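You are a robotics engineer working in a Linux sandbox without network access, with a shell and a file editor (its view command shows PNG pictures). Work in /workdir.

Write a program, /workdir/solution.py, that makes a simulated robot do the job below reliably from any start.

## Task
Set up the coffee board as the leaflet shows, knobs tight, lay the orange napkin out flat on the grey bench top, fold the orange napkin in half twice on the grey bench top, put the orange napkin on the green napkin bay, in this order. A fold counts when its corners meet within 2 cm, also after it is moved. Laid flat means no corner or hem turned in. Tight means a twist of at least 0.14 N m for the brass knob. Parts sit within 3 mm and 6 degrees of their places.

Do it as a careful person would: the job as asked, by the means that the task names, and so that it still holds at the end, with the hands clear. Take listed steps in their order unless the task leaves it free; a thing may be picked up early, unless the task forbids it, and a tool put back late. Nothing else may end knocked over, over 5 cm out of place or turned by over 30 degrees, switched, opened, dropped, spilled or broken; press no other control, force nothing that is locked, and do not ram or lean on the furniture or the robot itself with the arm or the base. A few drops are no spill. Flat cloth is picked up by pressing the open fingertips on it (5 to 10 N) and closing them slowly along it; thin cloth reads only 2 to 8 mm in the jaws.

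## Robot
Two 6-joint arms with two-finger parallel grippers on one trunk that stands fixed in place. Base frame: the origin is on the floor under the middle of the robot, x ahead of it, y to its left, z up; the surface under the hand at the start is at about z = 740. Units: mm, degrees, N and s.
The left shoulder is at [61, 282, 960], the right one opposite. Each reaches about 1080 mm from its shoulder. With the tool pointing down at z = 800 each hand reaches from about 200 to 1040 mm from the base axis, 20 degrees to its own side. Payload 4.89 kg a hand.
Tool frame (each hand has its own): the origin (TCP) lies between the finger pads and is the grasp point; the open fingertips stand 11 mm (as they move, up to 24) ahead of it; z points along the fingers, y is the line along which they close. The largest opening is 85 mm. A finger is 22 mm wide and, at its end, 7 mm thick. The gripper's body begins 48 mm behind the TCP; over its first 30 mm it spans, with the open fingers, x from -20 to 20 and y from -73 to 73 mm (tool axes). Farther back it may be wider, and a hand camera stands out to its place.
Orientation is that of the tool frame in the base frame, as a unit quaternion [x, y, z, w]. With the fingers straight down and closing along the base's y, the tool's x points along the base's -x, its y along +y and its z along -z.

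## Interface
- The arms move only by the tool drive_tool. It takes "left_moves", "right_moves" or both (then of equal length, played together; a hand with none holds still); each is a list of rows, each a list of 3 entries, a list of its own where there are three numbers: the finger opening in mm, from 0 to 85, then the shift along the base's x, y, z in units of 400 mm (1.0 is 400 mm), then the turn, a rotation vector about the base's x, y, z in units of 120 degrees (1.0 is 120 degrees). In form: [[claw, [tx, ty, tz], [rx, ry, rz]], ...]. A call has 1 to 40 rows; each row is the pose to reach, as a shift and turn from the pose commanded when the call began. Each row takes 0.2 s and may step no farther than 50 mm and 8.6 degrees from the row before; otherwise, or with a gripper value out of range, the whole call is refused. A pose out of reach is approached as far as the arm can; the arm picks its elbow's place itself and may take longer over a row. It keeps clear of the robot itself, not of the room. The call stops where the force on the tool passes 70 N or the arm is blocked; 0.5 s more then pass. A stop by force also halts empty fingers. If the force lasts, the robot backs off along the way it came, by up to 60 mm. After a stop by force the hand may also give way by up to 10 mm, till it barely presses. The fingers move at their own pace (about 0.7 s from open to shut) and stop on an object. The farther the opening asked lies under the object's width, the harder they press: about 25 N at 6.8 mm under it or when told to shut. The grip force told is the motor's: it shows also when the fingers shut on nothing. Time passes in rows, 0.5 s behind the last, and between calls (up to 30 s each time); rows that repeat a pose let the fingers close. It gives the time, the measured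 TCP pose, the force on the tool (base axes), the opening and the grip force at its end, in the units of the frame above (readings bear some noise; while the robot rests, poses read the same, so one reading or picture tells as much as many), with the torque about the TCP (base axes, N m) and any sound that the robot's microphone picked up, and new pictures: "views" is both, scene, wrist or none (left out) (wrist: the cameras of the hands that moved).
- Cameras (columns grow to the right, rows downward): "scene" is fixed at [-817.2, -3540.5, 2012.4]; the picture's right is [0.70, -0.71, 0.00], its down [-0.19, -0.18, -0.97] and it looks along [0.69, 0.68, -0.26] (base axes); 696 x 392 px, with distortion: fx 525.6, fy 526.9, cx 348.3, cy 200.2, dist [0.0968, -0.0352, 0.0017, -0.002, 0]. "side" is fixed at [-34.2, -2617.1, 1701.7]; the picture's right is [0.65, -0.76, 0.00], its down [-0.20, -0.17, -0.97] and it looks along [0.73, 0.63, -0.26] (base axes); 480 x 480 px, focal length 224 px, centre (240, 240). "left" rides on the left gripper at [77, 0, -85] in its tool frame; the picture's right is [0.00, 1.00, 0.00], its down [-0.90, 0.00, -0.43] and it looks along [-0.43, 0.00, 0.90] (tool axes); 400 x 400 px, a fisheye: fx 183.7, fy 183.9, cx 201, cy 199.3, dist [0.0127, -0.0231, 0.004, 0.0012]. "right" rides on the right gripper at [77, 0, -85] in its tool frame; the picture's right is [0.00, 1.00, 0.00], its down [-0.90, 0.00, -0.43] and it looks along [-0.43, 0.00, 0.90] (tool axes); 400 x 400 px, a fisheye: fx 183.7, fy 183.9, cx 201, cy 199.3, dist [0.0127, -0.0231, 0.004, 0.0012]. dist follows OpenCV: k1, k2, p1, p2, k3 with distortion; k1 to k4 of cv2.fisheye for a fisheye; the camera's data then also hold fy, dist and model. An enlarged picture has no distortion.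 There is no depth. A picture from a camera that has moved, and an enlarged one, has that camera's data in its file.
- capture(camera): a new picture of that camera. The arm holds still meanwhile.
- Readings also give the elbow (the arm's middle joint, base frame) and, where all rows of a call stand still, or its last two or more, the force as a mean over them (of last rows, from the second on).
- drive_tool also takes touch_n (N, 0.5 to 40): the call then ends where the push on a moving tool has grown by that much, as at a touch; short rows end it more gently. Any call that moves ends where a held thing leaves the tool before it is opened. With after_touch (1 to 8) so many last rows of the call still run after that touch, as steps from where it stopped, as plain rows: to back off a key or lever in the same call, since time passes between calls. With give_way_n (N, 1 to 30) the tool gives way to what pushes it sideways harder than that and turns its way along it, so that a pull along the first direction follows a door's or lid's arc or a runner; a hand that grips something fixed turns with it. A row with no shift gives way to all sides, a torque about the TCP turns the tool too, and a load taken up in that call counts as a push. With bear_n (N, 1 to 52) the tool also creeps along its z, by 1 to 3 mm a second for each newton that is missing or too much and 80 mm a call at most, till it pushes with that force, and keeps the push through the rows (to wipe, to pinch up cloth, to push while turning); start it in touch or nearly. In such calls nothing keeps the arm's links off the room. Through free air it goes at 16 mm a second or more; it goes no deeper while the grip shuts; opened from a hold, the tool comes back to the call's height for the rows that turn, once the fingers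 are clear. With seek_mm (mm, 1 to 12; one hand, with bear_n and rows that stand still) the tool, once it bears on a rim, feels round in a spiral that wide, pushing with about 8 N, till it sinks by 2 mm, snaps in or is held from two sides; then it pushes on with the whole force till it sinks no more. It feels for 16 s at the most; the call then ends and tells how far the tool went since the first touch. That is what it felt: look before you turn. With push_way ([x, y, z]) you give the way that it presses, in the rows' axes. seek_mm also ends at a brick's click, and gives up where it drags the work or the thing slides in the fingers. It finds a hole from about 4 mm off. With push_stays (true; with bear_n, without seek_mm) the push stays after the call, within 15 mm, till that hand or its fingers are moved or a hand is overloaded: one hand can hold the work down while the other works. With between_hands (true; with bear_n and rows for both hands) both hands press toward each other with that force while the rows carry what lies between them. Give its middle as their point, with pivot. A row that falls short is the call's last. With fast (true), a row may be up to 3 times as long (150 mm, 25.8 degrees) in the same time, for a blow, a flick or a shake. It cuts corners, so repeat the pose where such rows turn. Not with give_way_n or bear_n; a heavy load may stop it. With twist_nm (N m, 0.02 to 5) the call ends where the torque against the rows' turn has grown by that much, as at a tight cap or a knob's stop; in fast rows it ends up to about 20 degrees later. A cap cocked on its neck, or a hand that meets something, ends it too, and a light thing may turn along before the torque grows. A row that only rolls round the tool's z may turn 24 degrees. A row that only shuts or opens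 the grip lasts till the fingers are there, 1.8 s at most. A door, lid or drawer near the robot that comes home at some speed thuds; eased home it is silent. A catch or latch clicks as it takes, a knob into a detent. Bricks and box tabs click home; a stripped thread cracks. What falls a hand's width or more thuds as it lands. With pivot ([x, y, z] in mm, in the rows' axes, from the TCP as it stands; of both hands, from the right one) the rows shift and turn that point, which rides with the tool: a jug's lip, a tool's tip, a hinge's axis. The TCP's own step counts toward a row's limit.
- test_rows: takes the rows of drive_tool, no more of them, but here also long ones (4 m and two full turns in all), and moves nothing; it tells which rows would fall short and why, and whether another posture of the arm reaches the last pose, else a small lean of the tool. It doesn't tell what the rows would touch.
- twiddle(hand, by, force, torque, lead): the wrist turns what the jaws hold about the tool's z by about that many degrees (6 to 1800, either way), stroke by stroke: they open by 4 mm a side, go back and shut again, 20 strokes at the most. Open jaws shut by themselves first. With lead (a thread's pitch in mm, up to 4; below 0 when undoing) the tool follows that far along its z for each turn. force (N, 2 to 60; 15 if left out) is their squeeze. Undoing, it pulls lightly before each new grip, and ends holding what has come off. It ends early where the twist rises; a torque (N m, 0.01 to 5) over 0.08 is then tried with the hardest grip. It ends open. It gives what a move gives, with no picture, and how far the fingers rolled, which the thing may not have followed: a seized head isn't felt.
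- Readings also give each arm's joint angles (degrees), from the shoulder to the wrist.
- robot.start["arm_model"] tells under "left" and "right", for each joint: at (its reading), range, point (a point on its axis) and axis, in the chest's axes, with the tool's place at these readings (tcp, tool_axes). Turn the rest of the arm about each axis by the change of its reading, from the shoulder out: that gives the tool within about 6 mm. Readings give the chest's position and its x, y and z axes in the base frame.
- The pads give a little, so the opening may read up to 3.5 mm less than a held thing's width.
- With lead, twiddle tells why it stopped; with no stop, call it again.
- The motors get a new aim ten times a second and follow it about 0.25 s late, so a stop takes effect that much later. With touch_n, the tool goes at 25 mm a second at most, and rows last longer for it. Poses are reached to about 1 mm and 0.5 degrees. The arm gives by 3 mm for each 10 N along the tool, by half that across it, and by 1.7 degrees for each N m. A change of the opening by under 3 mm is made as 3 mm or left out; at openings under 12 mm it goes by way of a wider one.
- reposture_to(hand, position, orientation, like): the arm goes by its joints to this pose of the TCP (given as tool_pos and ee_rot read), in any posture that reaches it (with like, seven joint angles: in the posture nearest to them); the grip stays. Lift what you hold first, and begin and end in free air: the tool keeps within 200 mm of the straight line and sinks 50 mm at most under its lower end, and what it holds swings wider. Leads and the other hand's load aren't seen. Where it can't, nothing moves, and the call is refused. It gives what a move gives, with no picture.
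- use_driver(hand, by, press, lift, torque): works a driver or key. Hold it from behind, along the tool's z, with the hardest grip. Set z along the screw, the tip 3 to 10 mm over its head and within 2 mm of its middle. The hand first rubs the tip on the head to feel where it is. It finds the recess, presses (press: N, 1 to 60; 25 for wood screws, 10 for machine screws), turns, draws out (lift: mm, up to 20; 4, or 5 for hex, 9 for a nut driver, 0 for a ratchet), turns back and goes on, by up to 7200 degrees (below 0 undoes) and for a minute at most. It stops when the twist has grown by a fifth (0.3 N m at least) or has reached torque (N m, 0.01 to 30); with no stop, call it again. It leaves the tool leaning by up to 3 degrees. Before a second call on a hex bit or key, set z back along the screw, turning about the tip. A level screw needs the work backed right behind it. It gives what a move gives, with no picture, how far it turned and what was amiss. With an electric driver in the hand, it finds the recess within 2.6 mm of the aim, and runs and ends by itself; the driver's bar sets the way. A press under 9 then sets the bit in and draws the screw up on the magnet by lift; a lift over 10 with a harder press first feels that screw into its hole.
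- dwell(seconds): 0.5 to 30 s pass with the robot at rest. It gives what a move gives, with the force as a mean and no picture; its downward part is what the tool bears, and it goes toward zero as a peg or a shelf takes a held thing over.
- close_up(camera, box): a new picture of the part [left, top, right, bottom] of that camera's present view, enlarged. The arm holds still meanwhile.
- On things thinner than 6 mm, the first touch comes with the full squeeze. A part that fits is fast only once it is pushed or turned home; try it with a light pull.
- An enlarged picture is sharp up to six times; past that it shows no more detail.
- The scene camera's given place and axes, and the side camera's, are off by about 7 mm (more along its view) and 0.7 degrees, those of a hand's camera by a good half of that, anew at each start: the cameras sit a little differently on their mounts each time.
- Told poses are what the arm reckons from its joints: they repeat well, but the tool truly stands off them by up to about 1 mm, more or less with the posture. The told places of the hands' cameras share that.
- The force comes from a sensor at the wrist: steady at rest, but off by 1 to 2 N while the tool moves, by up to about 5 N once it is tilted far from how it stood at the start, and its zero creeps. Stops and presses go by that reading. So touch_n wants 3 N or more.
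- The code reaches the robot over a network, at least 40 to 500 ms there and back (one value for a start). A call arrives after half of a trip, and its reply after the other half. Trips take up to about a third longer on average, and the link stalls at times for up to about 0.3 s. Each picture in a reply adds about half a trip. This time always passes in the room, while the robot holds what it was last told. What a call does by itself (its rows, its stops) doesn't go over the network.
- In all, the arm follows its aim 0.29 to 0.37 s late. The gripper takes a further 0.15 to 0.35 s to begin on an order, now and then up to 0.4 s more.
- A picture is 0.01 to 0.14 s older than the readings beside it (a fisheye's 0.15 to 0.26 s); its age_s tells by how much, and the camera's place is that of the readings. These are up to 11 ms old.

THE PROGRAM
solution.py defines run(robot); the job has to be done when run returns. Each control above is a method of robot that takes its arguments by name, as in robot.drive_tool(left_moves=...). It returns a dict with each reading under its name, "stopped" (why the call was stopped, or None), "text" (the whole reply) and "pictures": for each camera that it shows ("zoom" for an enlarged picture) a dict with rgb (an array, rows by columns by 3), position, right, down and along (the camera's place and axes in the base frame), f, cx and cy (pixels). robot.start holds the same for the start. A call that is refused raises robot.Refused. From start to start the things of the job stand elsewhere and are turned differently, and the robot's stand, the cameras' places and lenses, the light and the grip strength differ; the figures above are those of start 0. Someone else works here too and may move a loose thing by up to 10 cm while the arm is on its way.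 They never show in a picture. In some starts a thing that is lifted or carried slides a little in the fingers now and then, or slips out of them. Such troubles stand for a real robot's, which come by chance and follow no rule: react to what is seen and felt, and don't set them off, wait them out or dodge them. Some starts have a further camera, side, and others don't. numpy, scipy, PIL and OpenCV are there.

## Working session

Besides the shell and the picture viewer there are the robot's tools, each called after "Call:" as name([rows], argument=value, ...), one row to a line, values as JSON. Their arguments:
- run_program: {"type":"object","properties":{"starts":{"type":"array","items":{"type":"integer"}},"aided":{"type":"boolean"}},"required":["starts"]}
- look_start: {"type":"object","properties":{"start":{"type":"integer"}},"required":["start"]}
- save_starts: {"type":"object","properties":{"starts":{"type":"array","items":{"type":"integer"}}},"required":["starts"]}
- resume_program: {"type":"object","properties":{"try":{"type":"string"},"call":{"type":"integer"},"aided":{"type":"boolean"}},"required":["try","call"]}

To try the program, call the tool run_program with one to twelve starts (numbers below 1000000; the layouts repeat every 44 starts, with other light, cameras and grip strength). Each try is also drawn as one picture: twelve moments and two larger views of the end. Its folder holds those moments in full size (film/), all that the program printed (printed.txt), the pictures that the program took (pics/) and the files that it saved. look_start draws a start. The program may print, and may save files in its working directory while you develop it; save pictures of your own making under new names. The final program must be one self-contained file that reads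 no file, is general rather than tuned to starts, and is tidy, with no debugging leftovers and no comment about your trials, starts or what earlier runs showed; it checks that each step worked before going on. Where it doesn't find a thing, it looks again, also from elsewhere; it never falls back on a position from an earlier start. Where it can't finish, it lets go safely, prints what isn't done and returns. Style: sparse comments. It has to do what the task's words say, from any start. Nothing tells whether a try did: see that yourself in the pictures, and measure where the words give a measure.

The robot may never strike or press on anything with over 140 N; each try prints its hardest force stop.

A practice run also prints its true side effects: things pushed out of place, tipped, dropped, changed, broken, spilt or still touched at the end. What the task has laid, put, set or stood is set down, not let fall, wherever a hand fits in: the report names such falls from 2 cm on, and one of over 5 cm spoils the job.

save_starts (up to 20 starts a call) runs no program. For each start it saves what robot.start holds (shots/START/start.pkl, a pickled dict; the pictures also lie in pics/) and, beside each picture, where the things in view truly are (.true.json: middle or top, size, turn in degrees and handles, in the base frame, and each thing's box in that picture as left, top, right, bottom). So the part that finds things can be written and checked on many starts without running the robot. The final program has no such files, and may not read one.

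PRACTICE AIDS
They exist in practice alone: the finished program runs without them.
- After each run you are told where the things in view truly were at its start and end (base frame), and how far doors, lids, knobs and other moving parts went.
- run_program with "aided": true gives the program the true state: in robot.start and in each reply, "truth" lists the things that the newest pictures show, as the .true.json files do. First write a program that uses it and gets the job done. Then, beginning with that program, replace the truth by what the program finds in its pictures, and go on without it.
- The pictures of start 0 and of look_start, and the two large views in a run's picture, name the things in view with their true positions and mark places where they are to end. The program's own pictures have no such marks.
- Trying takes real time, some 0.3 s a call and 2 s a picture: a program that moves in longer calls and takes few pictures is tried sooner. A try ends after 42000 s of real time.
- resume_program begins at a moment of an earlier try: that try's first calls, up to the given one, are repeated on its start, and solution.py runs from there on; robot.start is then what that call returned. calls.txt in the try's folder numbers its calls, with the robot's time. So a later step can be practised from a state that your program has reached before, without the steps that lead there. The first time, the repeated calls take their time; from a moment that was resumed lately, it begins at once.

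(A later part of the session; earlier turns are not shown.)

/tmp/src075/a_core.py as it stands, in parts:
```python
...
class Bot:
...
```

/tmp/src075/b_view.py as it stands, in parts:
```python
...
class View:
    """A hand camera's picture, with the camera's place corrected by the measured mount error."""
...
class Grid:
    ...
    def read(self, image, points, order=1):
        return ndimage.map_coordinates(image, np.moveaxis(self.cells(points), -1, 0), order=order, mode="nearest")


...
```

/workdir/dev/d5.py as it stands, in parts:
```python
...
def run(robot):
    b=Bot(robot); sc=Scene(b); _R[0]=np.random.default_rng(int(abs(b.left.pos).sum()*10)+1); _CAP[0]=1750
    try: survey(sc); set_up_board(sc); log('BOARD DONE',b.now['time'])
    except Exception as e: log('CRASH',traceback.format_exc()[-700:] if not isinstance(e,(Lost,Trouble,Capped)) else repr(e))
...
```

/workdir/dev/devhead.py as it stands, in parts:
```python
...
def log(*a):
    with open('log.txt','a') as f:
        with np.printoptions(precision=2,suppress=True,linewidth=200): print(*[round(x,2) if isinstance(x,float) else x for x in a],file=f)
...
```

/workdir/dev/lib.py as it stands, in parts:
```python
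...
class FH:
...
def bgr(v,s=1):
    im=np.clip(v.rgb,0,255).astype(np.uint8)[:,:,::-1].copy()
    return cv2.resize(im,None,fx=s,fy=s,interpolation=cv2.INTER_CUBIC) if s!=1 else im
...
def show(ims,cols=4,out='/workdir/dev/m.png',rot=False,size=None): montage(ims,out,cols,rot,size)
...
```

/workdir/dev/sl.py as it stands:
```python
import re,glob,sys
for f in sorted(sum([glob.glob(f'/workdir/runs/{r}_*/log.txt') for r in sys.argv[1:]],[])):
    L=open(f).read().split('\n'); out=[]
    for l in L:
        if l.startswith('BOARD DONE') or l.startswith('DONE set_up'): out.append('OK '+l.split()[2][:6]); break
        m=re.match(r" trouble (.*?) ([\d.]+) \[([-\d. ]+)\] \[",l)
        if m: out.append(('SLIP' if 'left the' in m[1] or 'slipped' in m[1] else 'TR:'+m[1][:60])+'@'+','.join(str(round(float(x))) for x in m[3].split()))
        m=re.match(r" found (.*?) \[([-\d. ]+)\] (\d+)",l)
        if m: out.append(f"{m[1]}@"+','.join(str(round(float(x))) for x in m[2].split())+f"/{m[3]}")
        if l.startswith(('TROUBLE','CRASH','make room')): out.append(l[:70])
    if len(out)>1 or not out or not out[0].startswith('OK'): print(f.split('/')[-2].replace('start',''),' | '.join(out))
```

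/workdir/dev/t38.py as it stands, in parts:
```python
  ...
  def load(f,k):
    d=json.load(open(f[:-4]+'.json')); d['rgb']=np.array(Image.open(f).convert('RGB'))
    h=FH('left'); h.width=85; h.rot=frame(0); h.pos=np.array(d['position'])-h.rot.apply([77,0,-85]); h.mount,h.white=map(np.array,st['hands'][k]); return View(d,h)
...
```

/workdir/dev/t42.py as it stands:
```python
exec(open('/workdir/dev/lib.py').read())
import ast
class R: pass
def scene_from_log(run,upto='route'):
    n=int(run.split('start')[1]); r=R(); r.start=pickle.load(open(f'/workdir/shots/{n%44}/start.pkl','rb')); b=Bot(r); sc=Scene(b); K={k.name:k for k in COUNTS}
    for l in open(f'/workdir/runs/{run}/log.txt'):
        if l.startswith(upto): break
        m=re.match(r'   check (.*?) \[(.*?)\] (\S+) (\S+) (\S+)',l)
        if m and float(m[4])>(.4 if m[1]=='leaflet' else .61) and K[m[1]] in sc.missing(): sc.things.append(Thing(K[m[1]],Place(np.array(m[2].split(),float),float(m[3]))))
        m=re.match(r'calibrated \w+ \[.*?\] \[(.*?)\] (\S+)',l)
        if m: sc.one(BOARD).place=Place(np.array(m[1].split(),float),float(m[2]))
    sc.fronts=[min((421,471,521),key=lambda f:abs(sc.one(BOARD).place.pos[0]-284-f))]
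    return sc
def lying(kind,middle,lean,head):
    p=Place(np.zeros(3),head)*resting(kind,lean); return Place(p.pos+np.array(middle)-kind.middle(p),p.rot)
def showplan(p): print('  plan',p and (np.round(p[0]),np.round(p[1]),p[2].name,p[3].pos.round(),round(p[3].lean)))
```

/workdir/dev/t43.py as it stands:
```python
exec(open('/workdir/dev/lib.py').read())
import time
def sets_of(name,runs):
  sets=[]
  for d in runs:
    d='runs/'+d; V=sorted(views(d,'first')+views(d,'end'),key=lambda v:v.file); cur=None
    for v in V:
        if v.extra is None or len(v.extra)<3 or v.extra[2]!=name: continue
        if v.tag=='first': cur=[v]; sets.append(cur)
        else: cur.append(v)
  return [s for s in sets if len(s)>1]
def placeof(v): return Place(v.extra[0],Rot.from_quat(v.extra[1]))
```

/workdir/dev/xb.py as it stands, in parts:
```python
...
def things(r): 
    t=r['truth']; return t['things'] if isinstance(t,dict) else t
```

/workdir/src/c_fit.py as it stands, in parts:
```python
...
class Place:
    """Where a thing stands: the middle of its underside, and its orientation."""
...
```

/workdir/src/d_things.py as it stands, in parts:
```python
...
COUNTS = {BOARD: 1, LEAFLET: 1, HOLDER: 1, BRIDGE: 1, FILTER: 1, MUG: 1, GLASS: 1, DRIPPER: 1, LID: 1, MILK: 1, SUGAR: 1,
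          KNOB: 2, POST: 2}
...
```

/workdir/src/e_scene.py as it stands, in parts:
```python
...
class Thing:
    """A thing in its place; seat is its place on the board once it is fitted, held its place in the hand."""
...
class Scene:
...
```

Call:
run_program(starts=[95,96,97,98,100,101,102,103,105,106,107,108], aided=true)

```text
start 95: the program ran to its end; ended at 849 s after 418 calls; force stops 0; side effects: none; picture: runs/083_start95/film.png
truly, at the start (base frame, mm): coffee board middle [715.0, 449.0, 753.0], turned -91.0 degrees; stand bridge middle [758.0, 123.0, 745.0], turned 104.0 degrees; coffee dripper middle [477.0, 368.0, 771.0], turned 162.0 degrees; stand post middle [814.0, -12.0, 811.0], turned -88.0 degrees; stand post middle [816.0, -68.0, 811.0], turned -88.0 degrees; mesh filter middle [525.0, 483.0, 762.0], turned -9.0 degrees; enamel mug middle [530.0, 600.0, 770.0], turned -117.0 degrees; sugar pot middle [651.0, 734.0, 760.0], turned -152.0 degrees; milk pot middle [561.0, 196.0, 767.0], turned 151.0 degrees; small water glass middle [551.0, 268.0, 771.0], turned 158.0 degrees; sugar pot lid middle [500.0, 731.0, 752.0], turned 154.0 degrees; brass knob middle [820.0, -280.0, 748.0], turned -71.0 degrees; brass knob middle [757.0, -45.0, 748.0], turned -76.0 degrees; orange napkin middle [590.0, 62.0, 754.0], its own corners [[681.0, 166.0, 743.0], [679.0, 96.0, 741.0], [477.0, 5.0, 750.0], [578.0, 81.0, 783.0]], 31% lying open; grey bench top top [780.0, 250.0, 740.0], turned -90.0 degrees; green napkin bay top [718.0, 547.0, 748.0], turned -91.0 degrees
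truly, at the end (base frame, mm): coffee board middle [716.0, 448.0, 753.0], turned -91.0 degrees; stand bridge middle [755.0, 286.0, 787.0], turned -139.0 degrees; coffee dripper middle [477.0, 368.0, 771.0], turned 162.0 degrees; stand post middle [763.0, 412.0, 813.0], turned -91.0 degrees; stand post middle [758.0, 294.0, 813.0], turned -1.0 degrees; mesh filter middle [525.0, 483.0, 762.0], turned -9.0 degrees; enamel mug middle [750.0, 355.0, 778.0], turned -92.0 degrees; sugar pot middle [651.0, 734.0, 760.0], turned -152.0 degrees; milk pot middle [561.0, 196.0, 767.0], turned 151.0 degrees; small water glass middle [551.0, 268.0, 771.0], turned 158.0 degrees; sugar pot lid middle [500.0, 731.0, 752.0], turned 154.0 degrees; brass knob middle [820.0, -280.0, 748.0], turned -71.0 degrees; brass knob middle [757.0, -45.0, 748.0], turned -76.0 degrees; orange napkin middle [590.0, 62.0, 754.0], its own corners [[681.0, 166.0, 743.0], [679.0, 96.0, 741.0], [477.0, 5.0, 750.0], [578.0, 81.0, 783.0]], 31% lying open; grey bench top top [780.0, 250.0, 740.0], turned -90.0 degrees; green napkin bay top [718.0, 546.0, 748.0], turned -91.0 degrees

start 96: the program ran to its end; ended at 1567 s after 733 calls; force stops 0; side effects: none; picture: runs/083_start96/film.png
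truly, at the start (base frame, mm): coffee board middle [703.0, 230.0, 753.0], turned -87.0 degrees; stand bridge middle [757.0, -122.0, 745.0], turned -94.0 degrees; coffee dripper middle [538.0, 152.0, 771.0], turned -180.0 degrees; stand post middle [890.0, -180.0, 811.0], turned -63.0 degrees; stand post middle [915.0, -230.0, 811.0], turned -63.0 degrees; mesh filter middle [454.0, 305.0, 762.0], turned 121.0 degrees; enamel mug middle [508.0, 436.0, 770.0], turned -13.0 degrees; sugar pot middle [491.0, 536.0, 760.0], turned -105.0 degrees; milk pot middle [552.0, 292.0, 767.0], turned 85.0 degrees; small water glass middle [536.0, -12.0, 771.0], turned 103.0 degrees; sugar pot lid middle [616.0, 488.0, 752.0], turned -82.0 degrees; brass knob middle [670.0, -219.0, 748.0], turned 24.0 degrees; brass knob middle [824.0, -288.0, 748.0], turned 6.0 degrees; orange napkin middle [580.0, -154.0, 756.0], its own corners [[656.0, -38.0, 742.0], [657.0, -133.0, 741.0], [478.0, -232.0, 759.0], [560.0, -151.0, 758.0]], 29% lying open; grey bench top top [780.0, 50.0, 740.0], turned -90.0 degrees; green napkin bay top [699.0, 328.0, 748.0], turned -87.0 degrees
truly, at the end (base frame, mm): coffee board middle [703.0, 231.0, 753.0], turned -87.0 degrees; stand bridge middle [756.0, 141.0, 863.0], turned 93.0 degrees; coffee dripper middle [757.0, 141.0, 887.0], turned -177.0 degrees; stand post middle [753.0, 199.0, 813.0], turned 1.0 degrees; stand post middle [758.0, 84.0, 813.0], turned -180.0 degrees; mesh filter middle [755.0, 141.0, 898.0], turned 89.0 degrees; enamel mug middle [746.0, 139.0, 778.0], turned -85.0 degrees; sugar pot middle [646.0, 197.0, 768.0], turned -147.0 degrees; milk pot middle [650.0, 132.0, 775.0], turned 126.0 degrees; small water glass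 middle [653.0, 70.0, 779.0], turned -150.0 degrees; sugar pot lid middle [646.0, 197.0, 793.0], turned -179.0 degrees; brass knob middle [753.0, 199.0, 881.0], turned 27.0 degrees; brass knob middle [758.0, 84.0, 881.0], turned 0.0 degrees; orange napkin middle [580.0, -154.0, 756.0], its own corners [[656.0, -38.0, 742.0], [657.0, -133.0, 741.0], [478.0, -232.0, 759.0], [560.0, -151.0, 758.0]], 29% lying open; grey bench top top [780.0, 50.0, 740.0], turned -90.0 degrees; green napkin bay top [699.0, 329.0, 748.0], turned -87.0 degrees

start 97: the program ran to its end; ended at 1755 s after 783 calls; force stops 0; side effects: none; picture: runs/083_start97/film.png
truly, at the start (base frame, mm): coffee board middle [761.0, 381.0, 753.0], turned -93.0 degrees; stand bridge middle [817.0, 42.0, 745.0], turned -50.0 degrees; coffee dripper middle [569.0, 243.0, 771.0], turned -86.0 degrees; stand post middle [793.0, -101.0, 811.0], turned -99.0 degrees; stand post middle [785.0, -156.0, 811.0], turned -99.0 degrees; mesh filter middle [561.0, 399.0, 762.0], turned 110.0 degrees; enamel mug middle [649.0, 650.0, 770.0], turned -83.0 degrees; sugar pot middle [523.0, 502.0, 760.0], turned 10.0 degrees; milk pot middle [583.0, 87.0, 767.0], turned -117.0 degrees; small water glass middle [699.0, 121.0, 771.0], turned 93.0 degrees; sugar pot lid middle [602.0, 528.0, 752.0], turned 165.0 degrees; brass knob middle [950.0, -21.0, 748.0], turned -76.0 degrees; brass knob middle [878.0, -173.0, 748.0], turned 176.0 degrees; orange napkin middle [600.0, -72.0, 756.0], its own corners [[712.0, 2.0, 748.0], [683.0, -68.0, 741.0], [486.0, -125.0, 741.0], [489.0, -23.0, 742.0]], 31% lying open; grey bench top top [830.0, 150.0, 740.0], turned -90.0 degrees; green napkin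 bay top [766.0, 479.0, 748.0], turned -93.0 degrees
truly, at the end (base frame, mm):

start 98: the program ran to its end; ended at 893 s after 402 calls; force stops 0; side effects: none; picture: runs/083_start98/film.png
truly, at the start (base frame, mm): coffee board middle [754.0, 394.0, 753.0], turned -92.0 degrees; stand bridge middle [782.0, 101.0, 745.0], turned -86.0 degrees; coffee dripper middle [586.0, 330.0, 771.0], turned -5.0 degrees; stand post middle [926.0, -51.0, 811.0], turned -63.0 degrees; stand post middle [951.0, -101.0, 811.0], turned -63.0 degrees; mesh filter middle [535.0, 428.0, 762.0], turned -7.0 degrees; enamel mug middle [574.0, 525.0, 770.0], turned -90.0 degrees; sugar pot middle [613.0, 639.0, 760.0], turned -99.0 degrees; milk pot middle [625.0, 136.0, 767.0], turned 81.0 degrees; small water glass middle [597.0, 238.0, 771.0], turned -3.0 degrees; sugar pot lid middle [509.0, 624.0, 752.0], turned -162.0 degrees; brass knob middle [727.0, -193.0, 748.0], turned 119.0 degrees; brass knob middle [729.0, -290.0, 748.0], turned -62.0 degrees; orange napkin middle [602.0, -31.0, 753.0], its own corners [[674.0, 78.0, 741.0], [687.0, 9.0, 741.0], [512.0, -97.0, 741.0], [474.0, -17.0, 741.0]], 37% lying open; grey bench top top [830.0, 200.0, 740.0], turned -90.0 degrees; green napkin bay top [757.0, 492.0, 748.0], turned -92.0 degrees
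truly, at the end (base frame, mm): coffee board middle [754.0, 394.0, 753.0], turned -92.0 degrees; stand bridge middle [796.0, 233.0, 787.0], turned -74.0 degrees; coffee dripper middle [586.0, 330.0, 771.0], turned -5.0 degrees; stand post middle [801.0, 358.0, 813.0], turned 178.0 degrees; stand post middle [796.0, 241.0, 813.0], turned -2.0 degrees; mesh filter middle [535.0, 428.0, 762.0], turned -7.0 degrees; enamel mug middle [788.0, 300.0, 778.0], turned -87.0 degrees; sugar pot middle [613.0, 639.0, 760.0], turned -99.0 degrees; milk pot middle [625.0, 136.0, 767.0], turned 81.0 degrees; small water glass middle [597.0, 238.0, 771.0], turned -3.0 degrees; brass knob middle [727.0, -193.0, 748.0], turned 119.0 degrees; brass knob middle [729.0, -290.0, 748.0], turned -62.0 degrees; orange napkin middle [602.0, -31.0, 753.0], its own corners [[674.0, 78.0, 741.0], [687.0, 9.0, 741.0], [512.0, -97.0, 741.0], [474.0, -17.0, 741.0]], 37% lying open; grey bench top top [830.0, 200.0, 740.0], turned -90.0 degrees; green napkin bay top [757.0, 492.0, 748.0], turned -92.0 degrees; post holder middle [938.0, -76.0, 752.0], turned -63.0 degrees

start 100: the program ran to its end; ended at 1584 s after 692 calls; force stops 0; side effects: none; picture: runs/083_start100/film.png
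truly, at the start (base frame, mm): coffee board middle [772.0, 205.0, 753.0], turned -91.0 degrees; stand bridge middle [820.0, -139.0, 745.0], turned -94.0 degrees; coffee dripper middle [534.0, 46.0, 771.0], turned -97.0 degrees; stand post middle [756.0, -257.0, 811.0], turned -94.0 degrees; stand post middle [752.0, -313.0, 811.0], turned -94.0 degrees; mesh filter middle [584.0, 253.0, 762.0], turned 43.0 degrees; enamel mug middle [664.0, 514.0, 770.0], turned -66.0 degrees; sugar pot middle [593.0, 391.0, 760.0], turned 53.0 degrees; milk pot middle [622.0, 27.0, 767.0], turned -154.0 degrees; small water glass middle [556.0, -110.0, 771.0], turned -96.0 degrees; sugar pot lid middle [523.0, 487.0, 752.0], turned 157.0 degrees; brass knob middle [863.0, -424.0, 748.0], turned -99.0 degrees; brass knob middle [712.0, -395.0, 748.0], turned 100.0 degrees; orange napkin middle [657.0, -128.0, 756.0], its own corners [[752.0, -42.0, 741.0], [737.0, -99.0, 740.0], [572.0, -187.0, 741.0], [578.0, -107.0, 773.0]], 30% lying open; grey bench top top [830.0, 0.0, 740.0], turned -90.0 degrees; green napkin bay top [774.0, 303.0, 748.0], turned -91.0 degrees
truly, at the end (base frame, mm): coffee board middle [772.0, 204.0, 753.0], turned -91.0 degrees; stand bridge middle [818.0, 110.0, 863.0], turned -91.0 degrees; coffee dripper middle [818.0, 110.0, 887.0], turned -98.0 degrees; stand post middle [819.0, 168.0, 813.0], turned -3.0 degrees; stand post middle [817.0, 53.0, 813.0], turned 87.0 degrees; mesh filter middle [818.0, 110.0, 898.0], turned 72.0 degrees; enamel mug middle [808.0, 111.0, 778.0], turned -92.0 degrees; sugar pot middle [714.0, 174.0, 768.0], turned -149.0 degrees; milk pot middle [711.0, 110.0, 775.0], turned -111.0 degrees; small water glass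 middle [710.0, 47.0, 779.0], turned -8.0 degrees; sugar pot lid middle [714.0, 173.0, 793.0], turned 73.0 degrees; brass knob middle [819.0, 168.0, 881.0], turned 166.0 degrees; brass knob middle [817.0, 53.0, 881.0], turned -36.0 degrees; orange napkin middle [657.0, -128.0, 756.0], its own corners [[752.0, -42.0, 741.0], [737.0, -99.0, 740.0], [572.0, -187.0, 741.0], [547.0, -97.0, 741.0]], 31% lying open; grey bench top top [830.0, 0.0, 740.0], turned -90.0 degrees; green napkin bay top [774.0, 302.0, 748.0], turned -91.0 degrees

start 101: the program ran to its end; ended at 1027 s after 540 calls; force stops 0; side effects: cof filter on the floor; picture: runs/083_start101/film.png
truly, at the start (base frame, mm): coffee board middle [723.0, 221.0, 753.0], turned -91.0 degrees; stand bridge middle [681.0, -344.0, 745.0], turned 160.0 degrees; coffee dripper middle [522.0, 182.0, 771.0], turned 121.0 degrees; stand post middle [743.0, -103.0, 811.0], turned -77.0 degrees; stand post middle [755.0, -157.0, 811.0], turned -77.0 degrees; mesh filter middle [493.0, 298.0, 762.0], turned 100.0 degrees; enamel mug middle [647.0, 526.0, 770.0], turned -3.0 degrees; sugar pot middle [501.0, 568.0, 760.0], turned 156.0 degrees; milk pot middle [488.0, -26.0, 767.0], turned -93.0 degrees; small water glass middle [474.0, 84.0, 771.0], turned -152.0 degrees; sugar pot lid middle [553.0, 434.0, 752.0], turned 155.0 degrees; brass knob middle [937.0, -157.0, 748.0], turned -53.0 degrees; brass knob middle [884.0, -297.0, 748.0], turned -86.0 degrees; orange napkin middle [600.0, -207.0, 755.0], its own corners [[675.0, -86.0, 741.0], [683.0, -169.0, 742.0], [504.0, -300.0, 744.0], [578.0, -212.0, 748.0]], 30% lying open; grey bench top top [780.0, 50.0, 740.0], turned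 -90.0 degrees; green napkin bay top [725.0, 319.0, 748.0], turned -91.0 degrees
truly, at the end (base frame, mm): coffee board middle [723.0, 222.0, 753.0], turned -91.0 degrees; stand bridge middle [771.0, 129.0, 863.0], turned 89.0 degrees; coffee dripper middle [771.0, 129.0, 887.0], turned 59.0 degrees; stand post middle [771.0, 187.0, 813.0], turned -2.0 degrees; stand post middle [770.0, 72.0, 813.0], turned -92.0 degrees; mesh filter middle [323.0, 930.0, 21.0], turned -6.0 degrees; enamel mug middle [761.0, 130.0, 778.0], turned -92.0 degrees; sugar pot middle [665.0, 192.0, 768.0], turned 110.0 degrees; milk pot middle [663.0, 127.0, 775.0], turned -48.0 degrees; small water glass middle [664.0, 65.0, 779.0], turned -92.0 degrees; sugar pot lid middle [665.0, 192.0, 793.0], turned 80.0 degrees; brass knob middle [771.0, 187.0, 881.0], turned 122.0 degrees; brass knob middle [770.0, 72.0, 881.0], turned 169.0 degrees; orange napkin middle [600.0, -207.0, 755.0], its own corners [[675.0, -86.0, 741.0], [683.0, -169.0, 742.0], [504.0, -300.0, 744.0], [578.0, -212.0, 748.0]], 30% lying open; grey bench top top [780.0, 50.0, 740.0], turned -90.0 degrees; green napkin bay top [725.0, 320.0, 748.0], turned -91.0 degrees

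start 102: the program ran to its end; ended at 1042 s after 505 calls; force stops 0; side effects: none; picture: runs/083_start102/film.png
truly, at the start (base frame, mm): coffee board middle [711.0, 326.0, 753.0], turned -88.0 degrees; stand bridge middle [773.0, -14.0, 745.0], turned -78.0 degrees; coffee dripper middle [510.0, 279.0, 771.0], turned -92.0 degrees; stand post middle [871.0, -95.0, 811.0], turned -71.0 degrees; stand post middle [890.0, -148.0, 811.0], turned -71.0 degrees; mesh filter middle [525.0, 381.0, 762.0], turned -90.0 degrees; enamel mug middle [459.0, 515.0, 770.0], turned -49.0 degrees; sugar pot middle [548.0, 466.0, 760.0], turned -83.0 degrees; milk pot middle [464.0, 108.0, 767.0], turned -75.0 degrees; small water glass middle [535.0, 92.0, 771.0], turned -33.0 degrees; sugar pot lid middle [694.0, 578.0, 752.0], turned -44.0 degrees; brass knob middle [732.0, -182.0, 748.0], turned -176.0 degrees; brass knob middle [918.0, -213.0, 748.0], turned -46.0 degrees; orange napkin middle [599.0, -18.0, 761.0], its own corners [[682.0, 62.0, 747.0], [681.0, 25.0, 741.0], [481.0, -59.0, 744.0], [604.0, -19.0, 785.0]], 25% lying open; grey bench top top [780.0, 150.0, 740.0], turned -90.0 degrees; green napkin bay top [708.0, 424.0, 748.0], turned -88.0 degrees
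truly, at the end (base frame, mm): coffee board middle [711.0, 327.0, 753.0], turned -88.0 degrees; stand bridge middle [762.0, 236.0, 863.0], turned -88.0 degrees; coffee dripper middle [762.0, 237.0, 887.0], turned -150.0 degrees; stand post middle [760.0, 294.0, 813.0], turned 1.0 degrees; stand post middle [764.0, 179.0, 813.0], turned -90.0 degrees; mesh filter middle [762.0, 236.0, 898.0], turned -58.0 degrees; enamel mug middle [735.0, 251.0, 780.0], turned -110.0 degrees; sugar pot middle [654.0, 294.0, 768.0], turned -125.0 degrees; milk pot middle [655.0, 229.0, 775.0], turned -13.0 degrees; small water glass middle [658.0, 167.0, 779.0], turned 59.0 degrees; sugar pot lid middle [654.0, 294.0, 793.0], turned -32.0 degrees; brass knob middle [764.0, 179.0, 881.0], turned 62.0 degrees; brass knob middle [760.0, 294.0, 881.0], turned 112.0 degrees; orange napkin middle [599.0, -18.0, 761.0], its own corners [[682.0, 62.0, 747.0], [681.0, 25.0, 741.0], [481.0, -59.0, 744.0], [604.0, -19.0, 785.0]], 25% lying open; grey bench top top [780.0, 150.0, 740.0], turned -90.0 degrees; green napkin bay top [708.0, 425.0, 748.0], turned -88.0 degrees

start 103: the program ran to its end; ended at 333 s after 145 calls; force stops 0; side effects: none; picture: runs/083_start103/film.png
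truly, at the start (base frame, mm): coffee board middle [766.0, 414.0, 753.0], turned -90.0 degrees; stand bridge middle [789.0, 120.0, 745.0], turned -77.0 degrees; coffee dripper middle [567.0, 402.0, 771.0], turned -37.0 degrees; stand post middle [869.0, -22.0, 811.0], turned -101.0 degrees; stand post middle [858.0, -77.0, 811.0], turned -101.0 degrees; mesh filter middle [704.0, 812.0, 762.0], turned -7.0 degrees; enamel mug middle [554.0, 517.0, 770.0], turned 115.0 degrees; sugar pot middle [595.0, 643.0, 760.0], turned -115.0 degrees; milk pot middle [563.0, 210.0, 767.0], turned -90.0 degrees; small water glass middle [528.0, 145.0, 771.0], turned 153.0 degrees; sugar pot lid middle [610.0, 806.0, 752.0], turned -33.0 degrees; brass knob middle [791.0, -84.0, 748.0], turned -161.0 degrees; brass knob middle [969.0, -79.0, 748.0], turned 8.0 degrees; orange napkin middle [617.0, 22.0, 755.0], its own corners [[697.0, 132.0, 741.0], [711.0, 57.0, 745.0], [524.0, -33.0, 741.0], [579.0, 49.0, 766.0]], 28% lying open; grey bench top top [830.0, 250.0, 740.0], turned -90.0 degrees; green napkin bay top [765.0, 512.0, 748.0], turned -90.0 degrees
truly, at the end (base frame, mm): coffee board middle [766.0, 414.0, 753.0], turned -90.0 degrees; stand bridge middle [789.0, 120.0, 745.0], turned -77.0 degrees; coffee dripper middle [567.0, 402.0, 771.0], turned -37.0 degrees; stand post middle [822.0, 332.0, 813.0], turned -11.0 degrees; stand post middle [858.0, -77.0, 811.0], turned -101.0 degrees; mesh filter middle [704.0, 812.0, 762.0], turned -7.0 degrees; enamel mug middle [554.0, 517.0, 770.0], turned 115.0 degrees; sugar pot middle [595.0, 643.0, 760.0], turned -115.0 degrees; milk pot middle [563.0, 210.0, 767.0], turned -90.0 degrees; small water glass middle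 [528.0, 145.0, 771.0], turned 153.0 degrees; brass knob middle [791.0, -84.0, 748.0], turned -161.0 degrees; brass knob middle [969.0, -79.0, 748.0], turned 8.0 degrees; orange napkin middle [617.0, 22.0, 755.0], its own corners [[697.0, 132.0, 741.0], [711.0, 57.0, 745.0], [524.0, -33.0, 741.0], [579.0, 49.0, 766.0]], 28% lying open; grey bench top top [830.0, 250.0, 740.0], turned -90.0 degrees; green napkin bay top [765.0, 512.0, 748.0], turned -90.0 degrees; leaflet middle [1023.0, 264.0, 873.0], turned -92.0 degrees

start 105: the program ran to its end; ended at 356 s after 190 calls; force stops 0; side effects: cof post1 is still touched; picture: runs/083_start105/film.png
truly, at the start (base frame, mm): coffee board middle [698.0, 369.0, 753.0], turned -87.0 degrees; stand bridge middle [764.0, 25.0, 745.0], turned -109.0 degrees; coffee dripper middle [492.0, 318.0, 771.0], turned -140.0 degrees; stand post middle [637.0, -83.0, 811.0], turned -80.0 degrees; stand post middle [648.0, -138.0, 811.0], turned -80.0 degrees; mesh filter middle [507.0, 435.0, 762.0], turned -76.0 degrees; enamel mug middle [501.0, 547.0, 770.0], turned -77.0 degrees; sugar pot middle [555.0, 675.0, 760.0], turned 82.0 degrees; milk pot middle [489.0, 212.0, 767.0], turned -125.0 degrees; small water glass middle [511.0, 125.0, 771.0], turned 4.0 degrees; sugar pot lid middle [479.0, 637.0, 752.0], turned -26.0 degrees; brass knob middle [729.0, -133.0, 748.0], turned -125.0 degrees; brass knob middle [904.0, 23.0, 748.0], turned -21.0 degrees; orange napkin middle [564.0, -4.0, 758.0], its own corners [[666.0, 82.0, 750.0], [651.0, 15.0, 743.0], [462.0, -53.0, 742.0], [553.0, 35.0, 752.0]], 27% lying open; grey bench top top [780.0, 200.0, 740.0], turned -90.0 degrees; green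 napkin bay top [693.0, 467.0, 748.0], turned -87.0 degrees
truly, at the end (base frame, mm): coffee board middle [698.0, 370.0, 753.0], turned -87.0 degrees; stand bridge middle [764.0, 26.0, 745.0], turned -109.0 degrees; coffee dripper middle [492.0, 318.0, 771.0], turned -140.0 degrees; stand post middle [748.0, 337.0, 813.0], turned -87.0 degrees; stand post middle [811.0, -124.0, 750.0], turned -92.0 degrees; mesh filter middle [507.0, 435.0, 762.0], turned -76.0 degrees; enamel mug middle [501.0, 547.0, 770.0], turned -77.0 degrees; sugar pot middle [555.0, 675.0, 760.0], turned 82.0 degrees; milk pot middle [489.0, 212.0, 767.0], turned -125.0 degrees; small water glass middle [511.0, 125.0, 771.0], turned 4.0 degrees; sugar pot lid middle [479.0, 637.0, 752.0], turned -26.0 degrees; brass knob middle [729.0, -133.0, 748.0], turned -125.0 degrees; brass knob middle [904.0, 23.0, 748.0], turned -21.0 degrees; orange napkin middle [564.0, -4.0, 758.0], its own corners [[666.0, 82.0, 750.0], [651.0, 15.0, 743.0], [462.0, -53.0, 742.0], [553.0, 35.0, 752.0]], 27% lying open; grey bench top top [780.0, 200.0, 740.0], turned -90.0 degrees; green napkin bay top [693.0, 467.0, 748.0], turned -87.0 degrees

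start 106: the program ran to its end; ended at 1372 s after 614 calls; force stops 0; side effects: none; picture: runs/083_start106/film.png
truly, at the start (base frame, mm): coffee board middle [702.0, 273.0, 753.0], turned -92.0 degrees; stand bridge middle [778.0, -58.0, 745.0], turned -74.0 degrees; coffee dripper middle [480.0, 211.0, 771.0], turned -81.0 degrees; stand post middle [887.0, -139.0, 811.0], turned -94.0 degrees; stand post middle [883.0, -194.0, 811.0], turned -94.0 degrees; mesh filter middle [490.0, 313.0, 762.0], turned 177.0 degrees; enamel mug middle [538.0, 416.0, 770.0], turned 157.0 degrees; sugar pot middle [591.0, 572.0, 760.0], turned 47.0 degrees; milk pot middle [492.0, 9.0, 767.0], turned -77.0 degrees; small water glass middle [535.0, 90.0, 771.0], turned 38.0 degrees; sugar pot lid middle [496.0, 545.0, 752.0], turned -80.0 degrees; brass knob middle [699.0, -274.0, 748.0], turned -136.0 degrees; brass knob middle [726.0, -416.0, 748.0], turned -128.0 degrees; orange napkin middle [615.0, -65.0, 756.0], its own corners [[711.0, 20.0, 741.0], [697.0, -45.0, 747.0], [512.0, -111.0, 741.0], [579.0, -64.0, 764.0]], 28% lying open; grey bench top top [780.0, 100.0, 740.0], turned -90.0 degrees; green napkin bay top [705.0, 371.0, 748.0], turned -92.0 degrees
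truly, at the end (base frame, mm): coffee board middle [702.0, 274.0, 753.0], turned -92.0 degrees; stand bridge middle [747.0, 180.0, 863.0], turned 88.0 degrees; coffee dripper middle [747.0, 180.0, 887.0], turned -142.0 degrees; stand post middle [749.0, 237.0, 813.0], turned -3.0 degrees; stand post middle [745.0, 122.0, 813.0], turned -94.0 degrees; mesh filter middle [748.0, 180.0, 898.0], turned -139.0 degrees; enamel mug middle [736.0, 180.0, 778.0], turned -91.0 degrees; sugar pot middle [642.0, 244.0, 768.0], turned 0.0 degrees; milk pot middle [640.0, 179.0, 775.0], turned -2.0 degrees; small water glass middle [639.0, 117.0, 779.0], turned 111.0 degrees; sugar pot lid middle [642.0, 244.0, 793.0], turned 62.0 degrees; brass knob middle [745.0, 122.0, 881.0], turned 43.0 degrees; brass knob middle [749.0, 237.0, 881.0], turned 97.0 degrees; orange napkin middle [615.0, -65.0, 756.0], its own corners [[711.0, 20.0, 741.0], [697.0, -45.0, 747.0], [512.0, -111.0, 741.0], [579.0, -64.0, 764.0]], 28% lying open; grey bench top top [780.0, 100.0, 740.0], turned -90.0 degrees; green napkin bay top [705.0, 372.0, 748.0], turned -92.0 degrees

start 107: the program ran to its end; ended at 1437 s after 636 calls; force stops 0; side effects: cof sugar broken; picture: runs/083_start107/film.png
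truly, at the start (base frame, mm): coffee board middle [693.0, 238.0, 753.0], turned -89.0 degrees; stand bridge middle [783.0, -132.0, 745.0], turned -90.0 degrees; coffee dripper middle [512.0, 146.0, 771.0], turned -13.0 degrees; stand post middle [900.0, -172.0, 811.0], turned -79.0 degrees; stand post middle [910.0, -227.0, 811.0], turned -79.0 degrees; mesh filter middle [518.0, 275.0, 762.0], turned -69.0 degrees; enamel mug middle [618.0, 486.0, 770.0], turned -93.0 degrees; sugar pot middle [484.0, 596.0, 760.0], turned -166.0 degrees; milk pot middle [577.0, -10.0, 767.0], turned -172.0 degrees; small water glass middle [482.0, -81.0, 771.0], turned 4.0 degrees; sugar pot lid middle [492.0, 377.0, 752.0], turned -64.0 degrees; brass knob middle [790.0, -397.0, 748.0], turned 159.0 degrees; brass knob middle [737.0, -352.0, 748.0], turned 141.0 degrees; orange napkin middle [607.0, -170.0, 755.0], its own corners [[696.0, -72.0, 743.0], [691.0, -127.0, 741.0], [513.0, -254.0, 741.0], [579.0, -130.0, 766.0]], 27% lying open; grey bench top top [780.0, 50.0, 740.0], turned -90.0 degrees; green napkin bay top [691.0, 336.0, 748.0], turned -89.0 degrees
truly, at the end (base frame, mm): coffee board middle [692.0, 238.0, 753.0], turned -89.0 degrees; stand bridge middle [741.0, 147.0, 863.0], turned -89.0 degrees; coffee dripper middle [742.0, 148.0, 887.0], turned -13.0 degrees; stand post middle [743.0, 90.0, 813.0], turned -91.0 degrees; mesh filter middle [742.0, 147.0, 898.0], turned 157.0 degrees; enamel mug middle [731.0, 147.0, 778.0], turned -88.0 degrees; sugar pot middle [-6043.0, -2532.0, -60005.0], turned 163.0 degrees; milk pot middle [577.0, -10.0, 767.0], turned -172.0 degrees; small water glass middle [482.0, -81.0, 771.0], turned 4.0 degrees;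 brass knob middle [741.0, 205.0, 881.0], turned 11.0 degrees; brass knob middle [743.0, 90.0, 881.0], turned -23.0 degrees; orange napkin middle [607.0, -170.0, 755.0], its own corners [[696.0, -72.0, 743.0], [691.0, -127.0, 741.0], [513.0, -254.0, 741.0], [579.0, -130.0, 766.0]], 27% lying open; grey bench top top [780.0, 50.0, 740.0], turned -90.0 degrees; green napkin bay top [690.0, 336.0, 748.0], turned -89.0 degrees; post holder middle [905.0, -200.0, 752.0], turned -79.0 degrees

start 108: the program ran to its end; ended at 1202 s after 570 calls; force stops 5, the hardest at 104 N; side effects: none; picture: runs/083_start108/film.png
truly, at the start (base frame, mm): coffee board middle [749.0, 391.0, 753.0], turned -90.0 degrees; stand bridge middle [680.0, -189.0, 745.0], turned -160.0 degrees; coffee dripper middle [811.0, 129.0, 771.0], turned -158.0 degrees; stand post middle [847.0, -27.0, 811.0], turned -96.0 degrees; stand post middle [841.0, -83.0, 811.0], turned -96.0 degrees; mesh filter middle [566.0, 350.0, 762.0], turned -5.0 degrees; enamel mug middle [588.0, 703.0, 770.0], turned 175.0 degrees; sugar pot middle [586.0, 556.0, 760.0], turned -42.0 degrees; milk pot middle [546.0, 193.0, 767.0], turned -66.0 degrees; small water glass middle [520.0, 106.0, 771.0], turned 75.0 degrees; sugar pot lid middle [711.0, 676.0, 752.0], turned -81.0 degrees; brass knob middle [916.0, -54.0, 748.0], turned 138.0 degrees; brass knob middle [737.0, -95.0, 748.0], turned -62.0 degrees; orange napkin middle [650.0, 26.0, 756.0], its own corners [[739.0, 126.0, 742.0], [740.0, 66.0, 742.0], [562.0, -29.0, 741.0], [629.0, 58.0, 759.0]], 31% lying open; grey bench top top [830.0, 200.0, 740.0], turned -90.0 degrees; green napkin bay top [749.0, 489.0, 748.0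], turned -90.0 degrees
truly, at the end (base frame, mm): coffee board middle [749.0, 392.0, 753.0], turned -90.0 degrees; stand bridge middle [797.0, 299.0, 863.0], turned 90.0 degrees; coffee dripper middle [797.0, 299.0, 887.0], turned 142.0 degrees; stand post middle [797.0, 356.0, 813.0], turned 178.0 degrees; stand post middle [797.0, 242.0, 813.0], turned 88.0 degrees; mesh filter middle [798.0, 299.0, 898.0], turned -66.0 degrees; enamel mug middle [786.0, 300.0, 778.0], turned -90.0 degrees; sugar pot middle [690.0, 360.0, 768.0], turned -88.0 degrees; milk pot middle [691.0, 295.0, 775.0], turned -65.0 degrees; small water glass middle [691.0, 234.0, 779.0], turned 165.0 degrees; sugar pot lid middle [690.0, 360.0, 793.0], turned -156.0 degrees; brass knob middle [797.0, 356.0, 881.0], turned -126.0 degrees; brass knob middle [797.0, 242.0, 881.0], turned -87.0 degrees; orange napkin middle [650.0, 27.0, 755.0], its own corners [[739.0, 129.0, 742.0], [740.0, 66.0, 742.0], [562.0, -29.0, 741.0], [626.0, 61.0, 756.0]], 31% lying open; grey bench top top [830.0, 200.0, 740.0], turned -90.0 degrees; green napkin bay top [749.0, 490.0, 748.0], turned -90.0 degrees
```

```bash
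cd /workdir; python3 dev/sl.py 083 | sed 's/SLIP@/\n     SLIP@/g' | cut -c1-260
```

```text
083_100 
     SLIP@815,169,901 | post@854,182,760/91 | post@899,482,747/90 | 
     SLIP@814,54,904 | post@746,48,767/98 | 
     SLIP@714,173,824 | sugar pot@614,199,763/90 | 
     SLIP@599,362,851 | lid@536,472,752/0 | OK 1582.9
083_101 
     SLIP@770,72,903 | post@738,125,767/97 | 
     SLIP@771,129,845 | 
     SLIP@858,-215,927 | knob@942,-331,748/178 | 
     SLIP@563,255,964 | TROUBLE the filter is not to be found on the bench 457 | OK 1027.1
083_102 
     SLIP@761,179,901 | 
     SLIP@761,237,846 | TROUBLE the mug is not to be found on the bench 184 | 
     SLIP@767,111,917 | bridge@773,-13,745/0 | bridge@762,238,872/9 | 
     SLIP@771,-80,809 | knob@790,-97,748/6 | 
     SLIP@665,374,855 | lid@685,499,765/16 | OK 1041.8
083_103 
     SLIP@809,379,901 | post@799,603,749/90 | TROUBLE neither hand can get at the post 145 | CRASH Lost('neither hand can get at the post')
083_105 
     SLIP@747,338,903 | post@711,271,763/90 | 
     SLIP@713,88,917 | post@815,-57,748/86 | TROUBLE there is no bare spot for the post 190 | CRASH Lost('there is no bare spot for the post')
083_106 
     SLIP@744,238,901 | post@695,255,762/90 | 
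     SLIP@703,269,918 | post@703,281,764/89 | 
     SLIP@779,44,919 | post@842,18,748/89 | post@612,-300,748/89 | 
     SLIP@571,-300,808 | knob@583,-310,748/4 | knob@758,-326,748/5 | 
     SLIP@642,244,858 | lid@637,297,765/16 | OK 1371.4
083_107 
     SLIP@850,-56,918 | post@898,-171,811/0 | 
     SLIP@742,89,903 | 
     SLIP@741,148,928 | 
     SLIP@735,-307,925 | knob@736,-350,748/6 | 
     SLIP@685,178,988 | filter@643,201,771/48 | filter@463,94,761/56 | 
     SLIP@617,249,852 | TROUBLE the sugar pot is not to be found on the bench 636 | CRASH Lost('the sugar pot is not to be found on the bench')
083_108 
     SLIP@807,148,937 | post@910,30,746/92 | TR:a move was stopped: stopped in row 12 (right hand): the forc@871,84,855 | TR:a move was stopped: stopped in row 5 (right hand): the force@853,77,910 | TR:a move was stopped: stopped in row 6 (left hand): the forc
     SLIP@616,-202,842 | knob@797,-112,748/178 | 
     SLIP@796,241,938 | knob@668,130,751/87 | 
     SLIP@686,-147,923 | knob@676,-126,751/93 | OK 1202.2
083_95 
     SLIP@777,298,917 | post@790,196,805/0 | 
     SLIP@760,297,903 | post@744,203,747/90 | post@631,-120,747/91 | 
     SLIP@762,343,928 | TROUBLE the bridge is not to be found on the bench 418 | CRASH Lost('the bridge is not to be found on the bench')
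083_96 
     SLIP@781,114,931 | post holder@902,-206,752/0 | post@820,12,805/0 | 
     SLIP@817,-35,918 | post@857,-100,747/90 | post@731,-301,746/90 | 
     SLIP@756,-97,915 | bridge@757,-123,745/0 | 
     SLIP@743,151,937 | knob@731,12,748/178 | 
     SLIP@774,-8,934 | knob@724,-14,750/87 | 
     SLIP@741,-36,851 | knob@691,24,748/180 | 
     SLIP@698,3,851 | knob@717,-4,750/88 | knob@724,-89,748/4 | 
     SLIP@756,140,1001 | filter@677,131,775/65 | 
     SLIP@650,132,838 | 
     SLIP@647,196,858 | OK 1566.2
083_97 
     SLIP@708,529,959 | mug@778,601,769/90 | mug@751,680,769/90 | 
     SLIP@804,286,929 | bridge@712,264,761/0 | 
     SLIP@793,38,809 | knob@840,63,749/179 | 
     SLIP@661,-200,808 | knob@681,-209,748/178 | 
     SLIP@804,286,964 | dripper@706,350,785/76 | 
     SLIP@701,351,851 | sugar pot@629,402,760/0 | 
     SLIP@699,288,838 | milk pot@715,297,776/113 | CRASH Capped()
083_98 
     SLIP@823,268,917 | post@898,209,747/91 | post@622,-259,748/89 | 
     SLIP@780,-100,883 | post@860,-178,747/89 | 
     SLIP@799,300,928 | TROUBLE the bridge is not to be found on the bench 402 | CRASH Lost('the bridge is not to be found on the bench')
```

```bash
cd /workdir && cat > dev/t44.py <<'E'
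exec(open('/workdir/dev/t42.py').read()); exec(open('/workdir/dev/t43.py').read().split('\n',1)[1])
def scene_at(run,tag):
    n=int(run.split('start')[1]); r=R(); r.start=pickle.load(open(f'/workdir/shots/{n%44}/start.pkl','rb')); b=Bot(r); sc=Scene(b); K={k.name:k for k in COUNTS}
    d=pickle.load(open(f'/workdir/runs/{run}/scene_{tag}.pkl','rb'))
    for k,f,p,q,s in d['things']:
        t=Thing(K[k].fallen if f else K[k],Place(p,Rot.from_quat(q))); t.seat=Place(np.zeros(3)) if s else None; sc.things.append(t)
    sc.cloth,sc.fronts=d['cloth'],d['fronts']; return sc
def after(run,v,pat='*',n=99): 
    fs=[f for f in sorted(glob.glob(f'/workdir/runs/{run}/v[0-9][0-9][0-9]_{pat}.pkl')) if int(os.path.basename(f)[1:4])>v][:n]; out=[]
    for f in fs:
        r=pickle.load(open(f,'rb')); h=FH(r['hand']); h.pos,h.rot,h.width=r['tool'][0],Rot.from_quat(r['tool'][1]),r['tool'][2]; h.mount=r['mount']; h.white=r['white']
        w=View(r['data'],h); w.tag=r['tag']; w.file=f; w.extra=r.get('extra'); out.append(w)
    return out
def lab(v): 
    im=bgr(v); cv2.putText(im,v.file.split('start')[1][:-4],(3,18),0,.6,(255,255,0),2); return im
E
for n in 95 98 102 103; do echo == $n; tac runs/083_start$n/log.txt | awk '{print} /^DROP/{exit}' | tac | grep -vE "check |^ trouble" | cut -c1-170 | head -14; done
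```

```text
== 95
DROP bridge 18 [761.9 343.2 928.3] 220 408.4
  call 227 421.2 v 85
refind bridge
   stray [773. 276. 766.]
   stray [638. 111. 770.]
   stray [620. 135. 770.]
   stray [785. 384. 780.]
   stray [749. 294. 780.]
   poses [755. 357. 870.] [(0.45, 13, 123), (0.48, 23, 22), (0.49, 37, -178), (0.46, 60, 178)] flipped 0.0 colour 1.0
   poses [773. 276. 766.] [(0.33, 8, -43), (0.91, 35, -84), (0.51, 45, 120), (0.47, 55, -56)] flipped 0.0 colour 0.84
   poses [755. 286. 785.] [(0.26, 17, -12), (0.3, 24, 122), (0.32, 38, -41), (0.29, 61, -5)] flipped 0.0 colour 0.9
   poses [638. 111. 770.] [(0.26, 9, 97), (0.33, 22, 152), (0.43, 55, -34), (0.51, 61, -38)] flipped 0.0 colour 0.95
   poses [620. 135. 770.] [(0.32, 17, -83), (0.38, 29, -38), (0.32, 39, -57), (0.52, 59, -37)] flipped 0.0 colour 0.86
   poses [785. 384. 780.] [(0.35, 13, -166), (0.39, 26, 4), (0.39, 34, -174), (0.45, 71, 28)] flipped 0.0 colour 0.88
== 98
DROP bridge 6 [798.6 300.3 928.1] 229 491.1
  call 236 505.5 v 86
refind bridge
   stray [873. 386. 766.]
   stray [639.  95. 770.]
   stray [825. 323. 780.]
   stray [810. 251. 772.]
   stray [828. 269. 780.]
   stray [858. 497. 770.]
   stray [843. 521. 770.]
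   poses [792. 302. 870.] [(0.38, 14, 175), (0.58, 14, -59), (0.49, 43, 177), (0.54, 62, 177)] flipped 0.0 colour 0.9
   poses [794. 301. 864.] [(0.3, 11, 14), (0.37, 25, 1), (0.35, 36, 166), (0.36, 58, 177)] flipped 0.0 colour 1.0
   poses [873. 386. 766.] [(0.27, 8, 145), (0.34, 26, 138), (0.35, 34, 117), (0.51, 66, 5)] flipped 0.0 colour 0.84
   poses [639.  95. 770.] [(0.24, 9, -151), (0.25, 32, -111), (0.38, 55, -155), (0.28, 62, 39)] flipped 0.0 colour 0.7
== 102
DROP lid 2 [665.4 374.4 855.4] 450 939.8
  call 452 944.6 v 152
refind lid
   stray [687. 499. 756.]
   poses [687. 499. 756.] [(0.87, 10, -95)] flipped 0.74 colour 0.33
   poses [686. 499. 752.] [(0.65, 16, -88)] flipped 0.54 colour 0.33
 found lid [684.86 498.63 764.85] 16 -88 [([685.0, 499.0, 764.0], 16)]
route lid left [-87.53  -0.89] [ 1.74 15.  ] relay [691. 600. 740.] 0
   lying [-0.21  0.06 -0.04] 0.72
 seen lid [684.51 501.97 753.26] moved [-0.21  0.06 -0.04] [err [-0.5, 3.0, 9.3] yaw 47.8 truetilt 16]
 gripped lid 13.6 [0.47 0.12 0.44] [ 0.  -0.2  0.2] 18.0
 held lid 13.6 change [-0.24 -0.21  1.01] [-0.    0.16  0.  ] 0.74 [err [-0.5, 0.0, 1.5] yaw 48.7 truetilt 0]
 held lid 13.6 change [ 0.3  -0.11  1.28] [ 0.07 -1.84  0.02] 0.67 [err [-0.0, -0.8, 1.4] yaw 48.8 truetilt 0]
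 down lid [0.98 0.22 1.37] [0.  0.1 0.7] [err [-0.0, -0.8, 1.4] yaw 48.8 truetilt 0]
== 103
DROP post 12 [808.9 378.8 901. ] 67 128.8
  call 74 144.6 v 38
refind post
   stray [853. 525. 774.]
   stray [856. 549. 761.]
   stray [763. 120. 751.]
   stray [808. 165. 764.]
   poses [853. 525. 774.] [(0.28, 8, -63), (0.5, 95, 90), (0.42, 78, 93)] flipped 0.41 colour 0.86
   poses [856. 549. 761.] [(0.41, 13, -139), (0.62, 91, 180), (0.7, 87, -1)] flipped 0.55 colour 0.06
   poses [763. 120. 751.] [(0.33, 7, 29), (0.5, 92, -166), (0.71, 78, -76)] flipped 0.46 colour 0.82
   poses [817. 133. 761.] [(0.2, 15, -79), (0.43, 90, 13), (0.47, 97, 103)] flipped 0.35 colour 0.83
   poses [808. 165. 764.] [(0.46, 5, 71), (0.47, 83, -170), (0.63, 101, -77)] flipped 0.43 colour 1.0
   poses [814. 147. 761.] [(0.3, 2, 136), (0.46, 96, 104), (0.42, 93, -77)] flipped 0.36 colour 0.96
   stray [937. 430. 747.]
```

```bash
cd /workdir && grep -A12 "^DROP mug" runs/083_start102/log.txt | grep -v trouble | cut -c1-150; grep -A8 "^DROP post" runs/083_start103/log.txt | grep "check" | cut -c1-150; python3 - <<'E'
exec(open('/workdir/dev/t44.py').read())
import subprocess
v102=int(subprocess.getoutput("grep -A6 '^DROP mug' runs/083_start102/log.txt | grep ' call'").split()[-1])
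V=after('083_start95',85,'strays',1)+after('083_start95',85,'first',2)[1:]+after('083_start95',85,'end',2)+after('083_start98',86,'strays',1)+after('083_start98',86,'first',5)[4:]
V+=after('083_start102',v102,'strays',1)+after('083_start102',v102,'first',1)+after('083_start103',38,'strays',1)+after('083_start103',38,'scan',1)
show([lab(v) for v in V],5,size=330)
E
```

```text
DROP mug 13 [761.3 236.7 846.2] 106 207.4
   handle 260.0 0.15 0.11
   check mug [761.67 235.73 748.  ] -103.6 0.17 0.0
   handle 274.0 0.08 0.08
   check mug [760.73 236.77 748.  ] -86.8 0.15 0.11
   handle 8.0 0.1 0.1
   check mug [760.84 235.76 748.  ] 1.4 0.17 0.0
  call 113 222.1 v 42
refind mug
   handle 0.0 0.05 0.03
   stray [749. 247. 783.]
   stray [746. 295. 783.]
   check post [813.13 379.35 748.  ] -89.7 0.22 0.0
   check post [812.15 378.06 748.  ] -89.7 0.31 0.0
   check post [809.41 383.68 748.  ] -96.1 0.39 0.66
   check post holder [863.42 -49.39 740.  ] 78.8 0.79 0.83
   check post [864.23 -22.54 746.  ] 87.1 0.15 0.0Traceback (most recent call last):
  File "<stdin>", line 3, in <module>
IndexError: list index out of range
```

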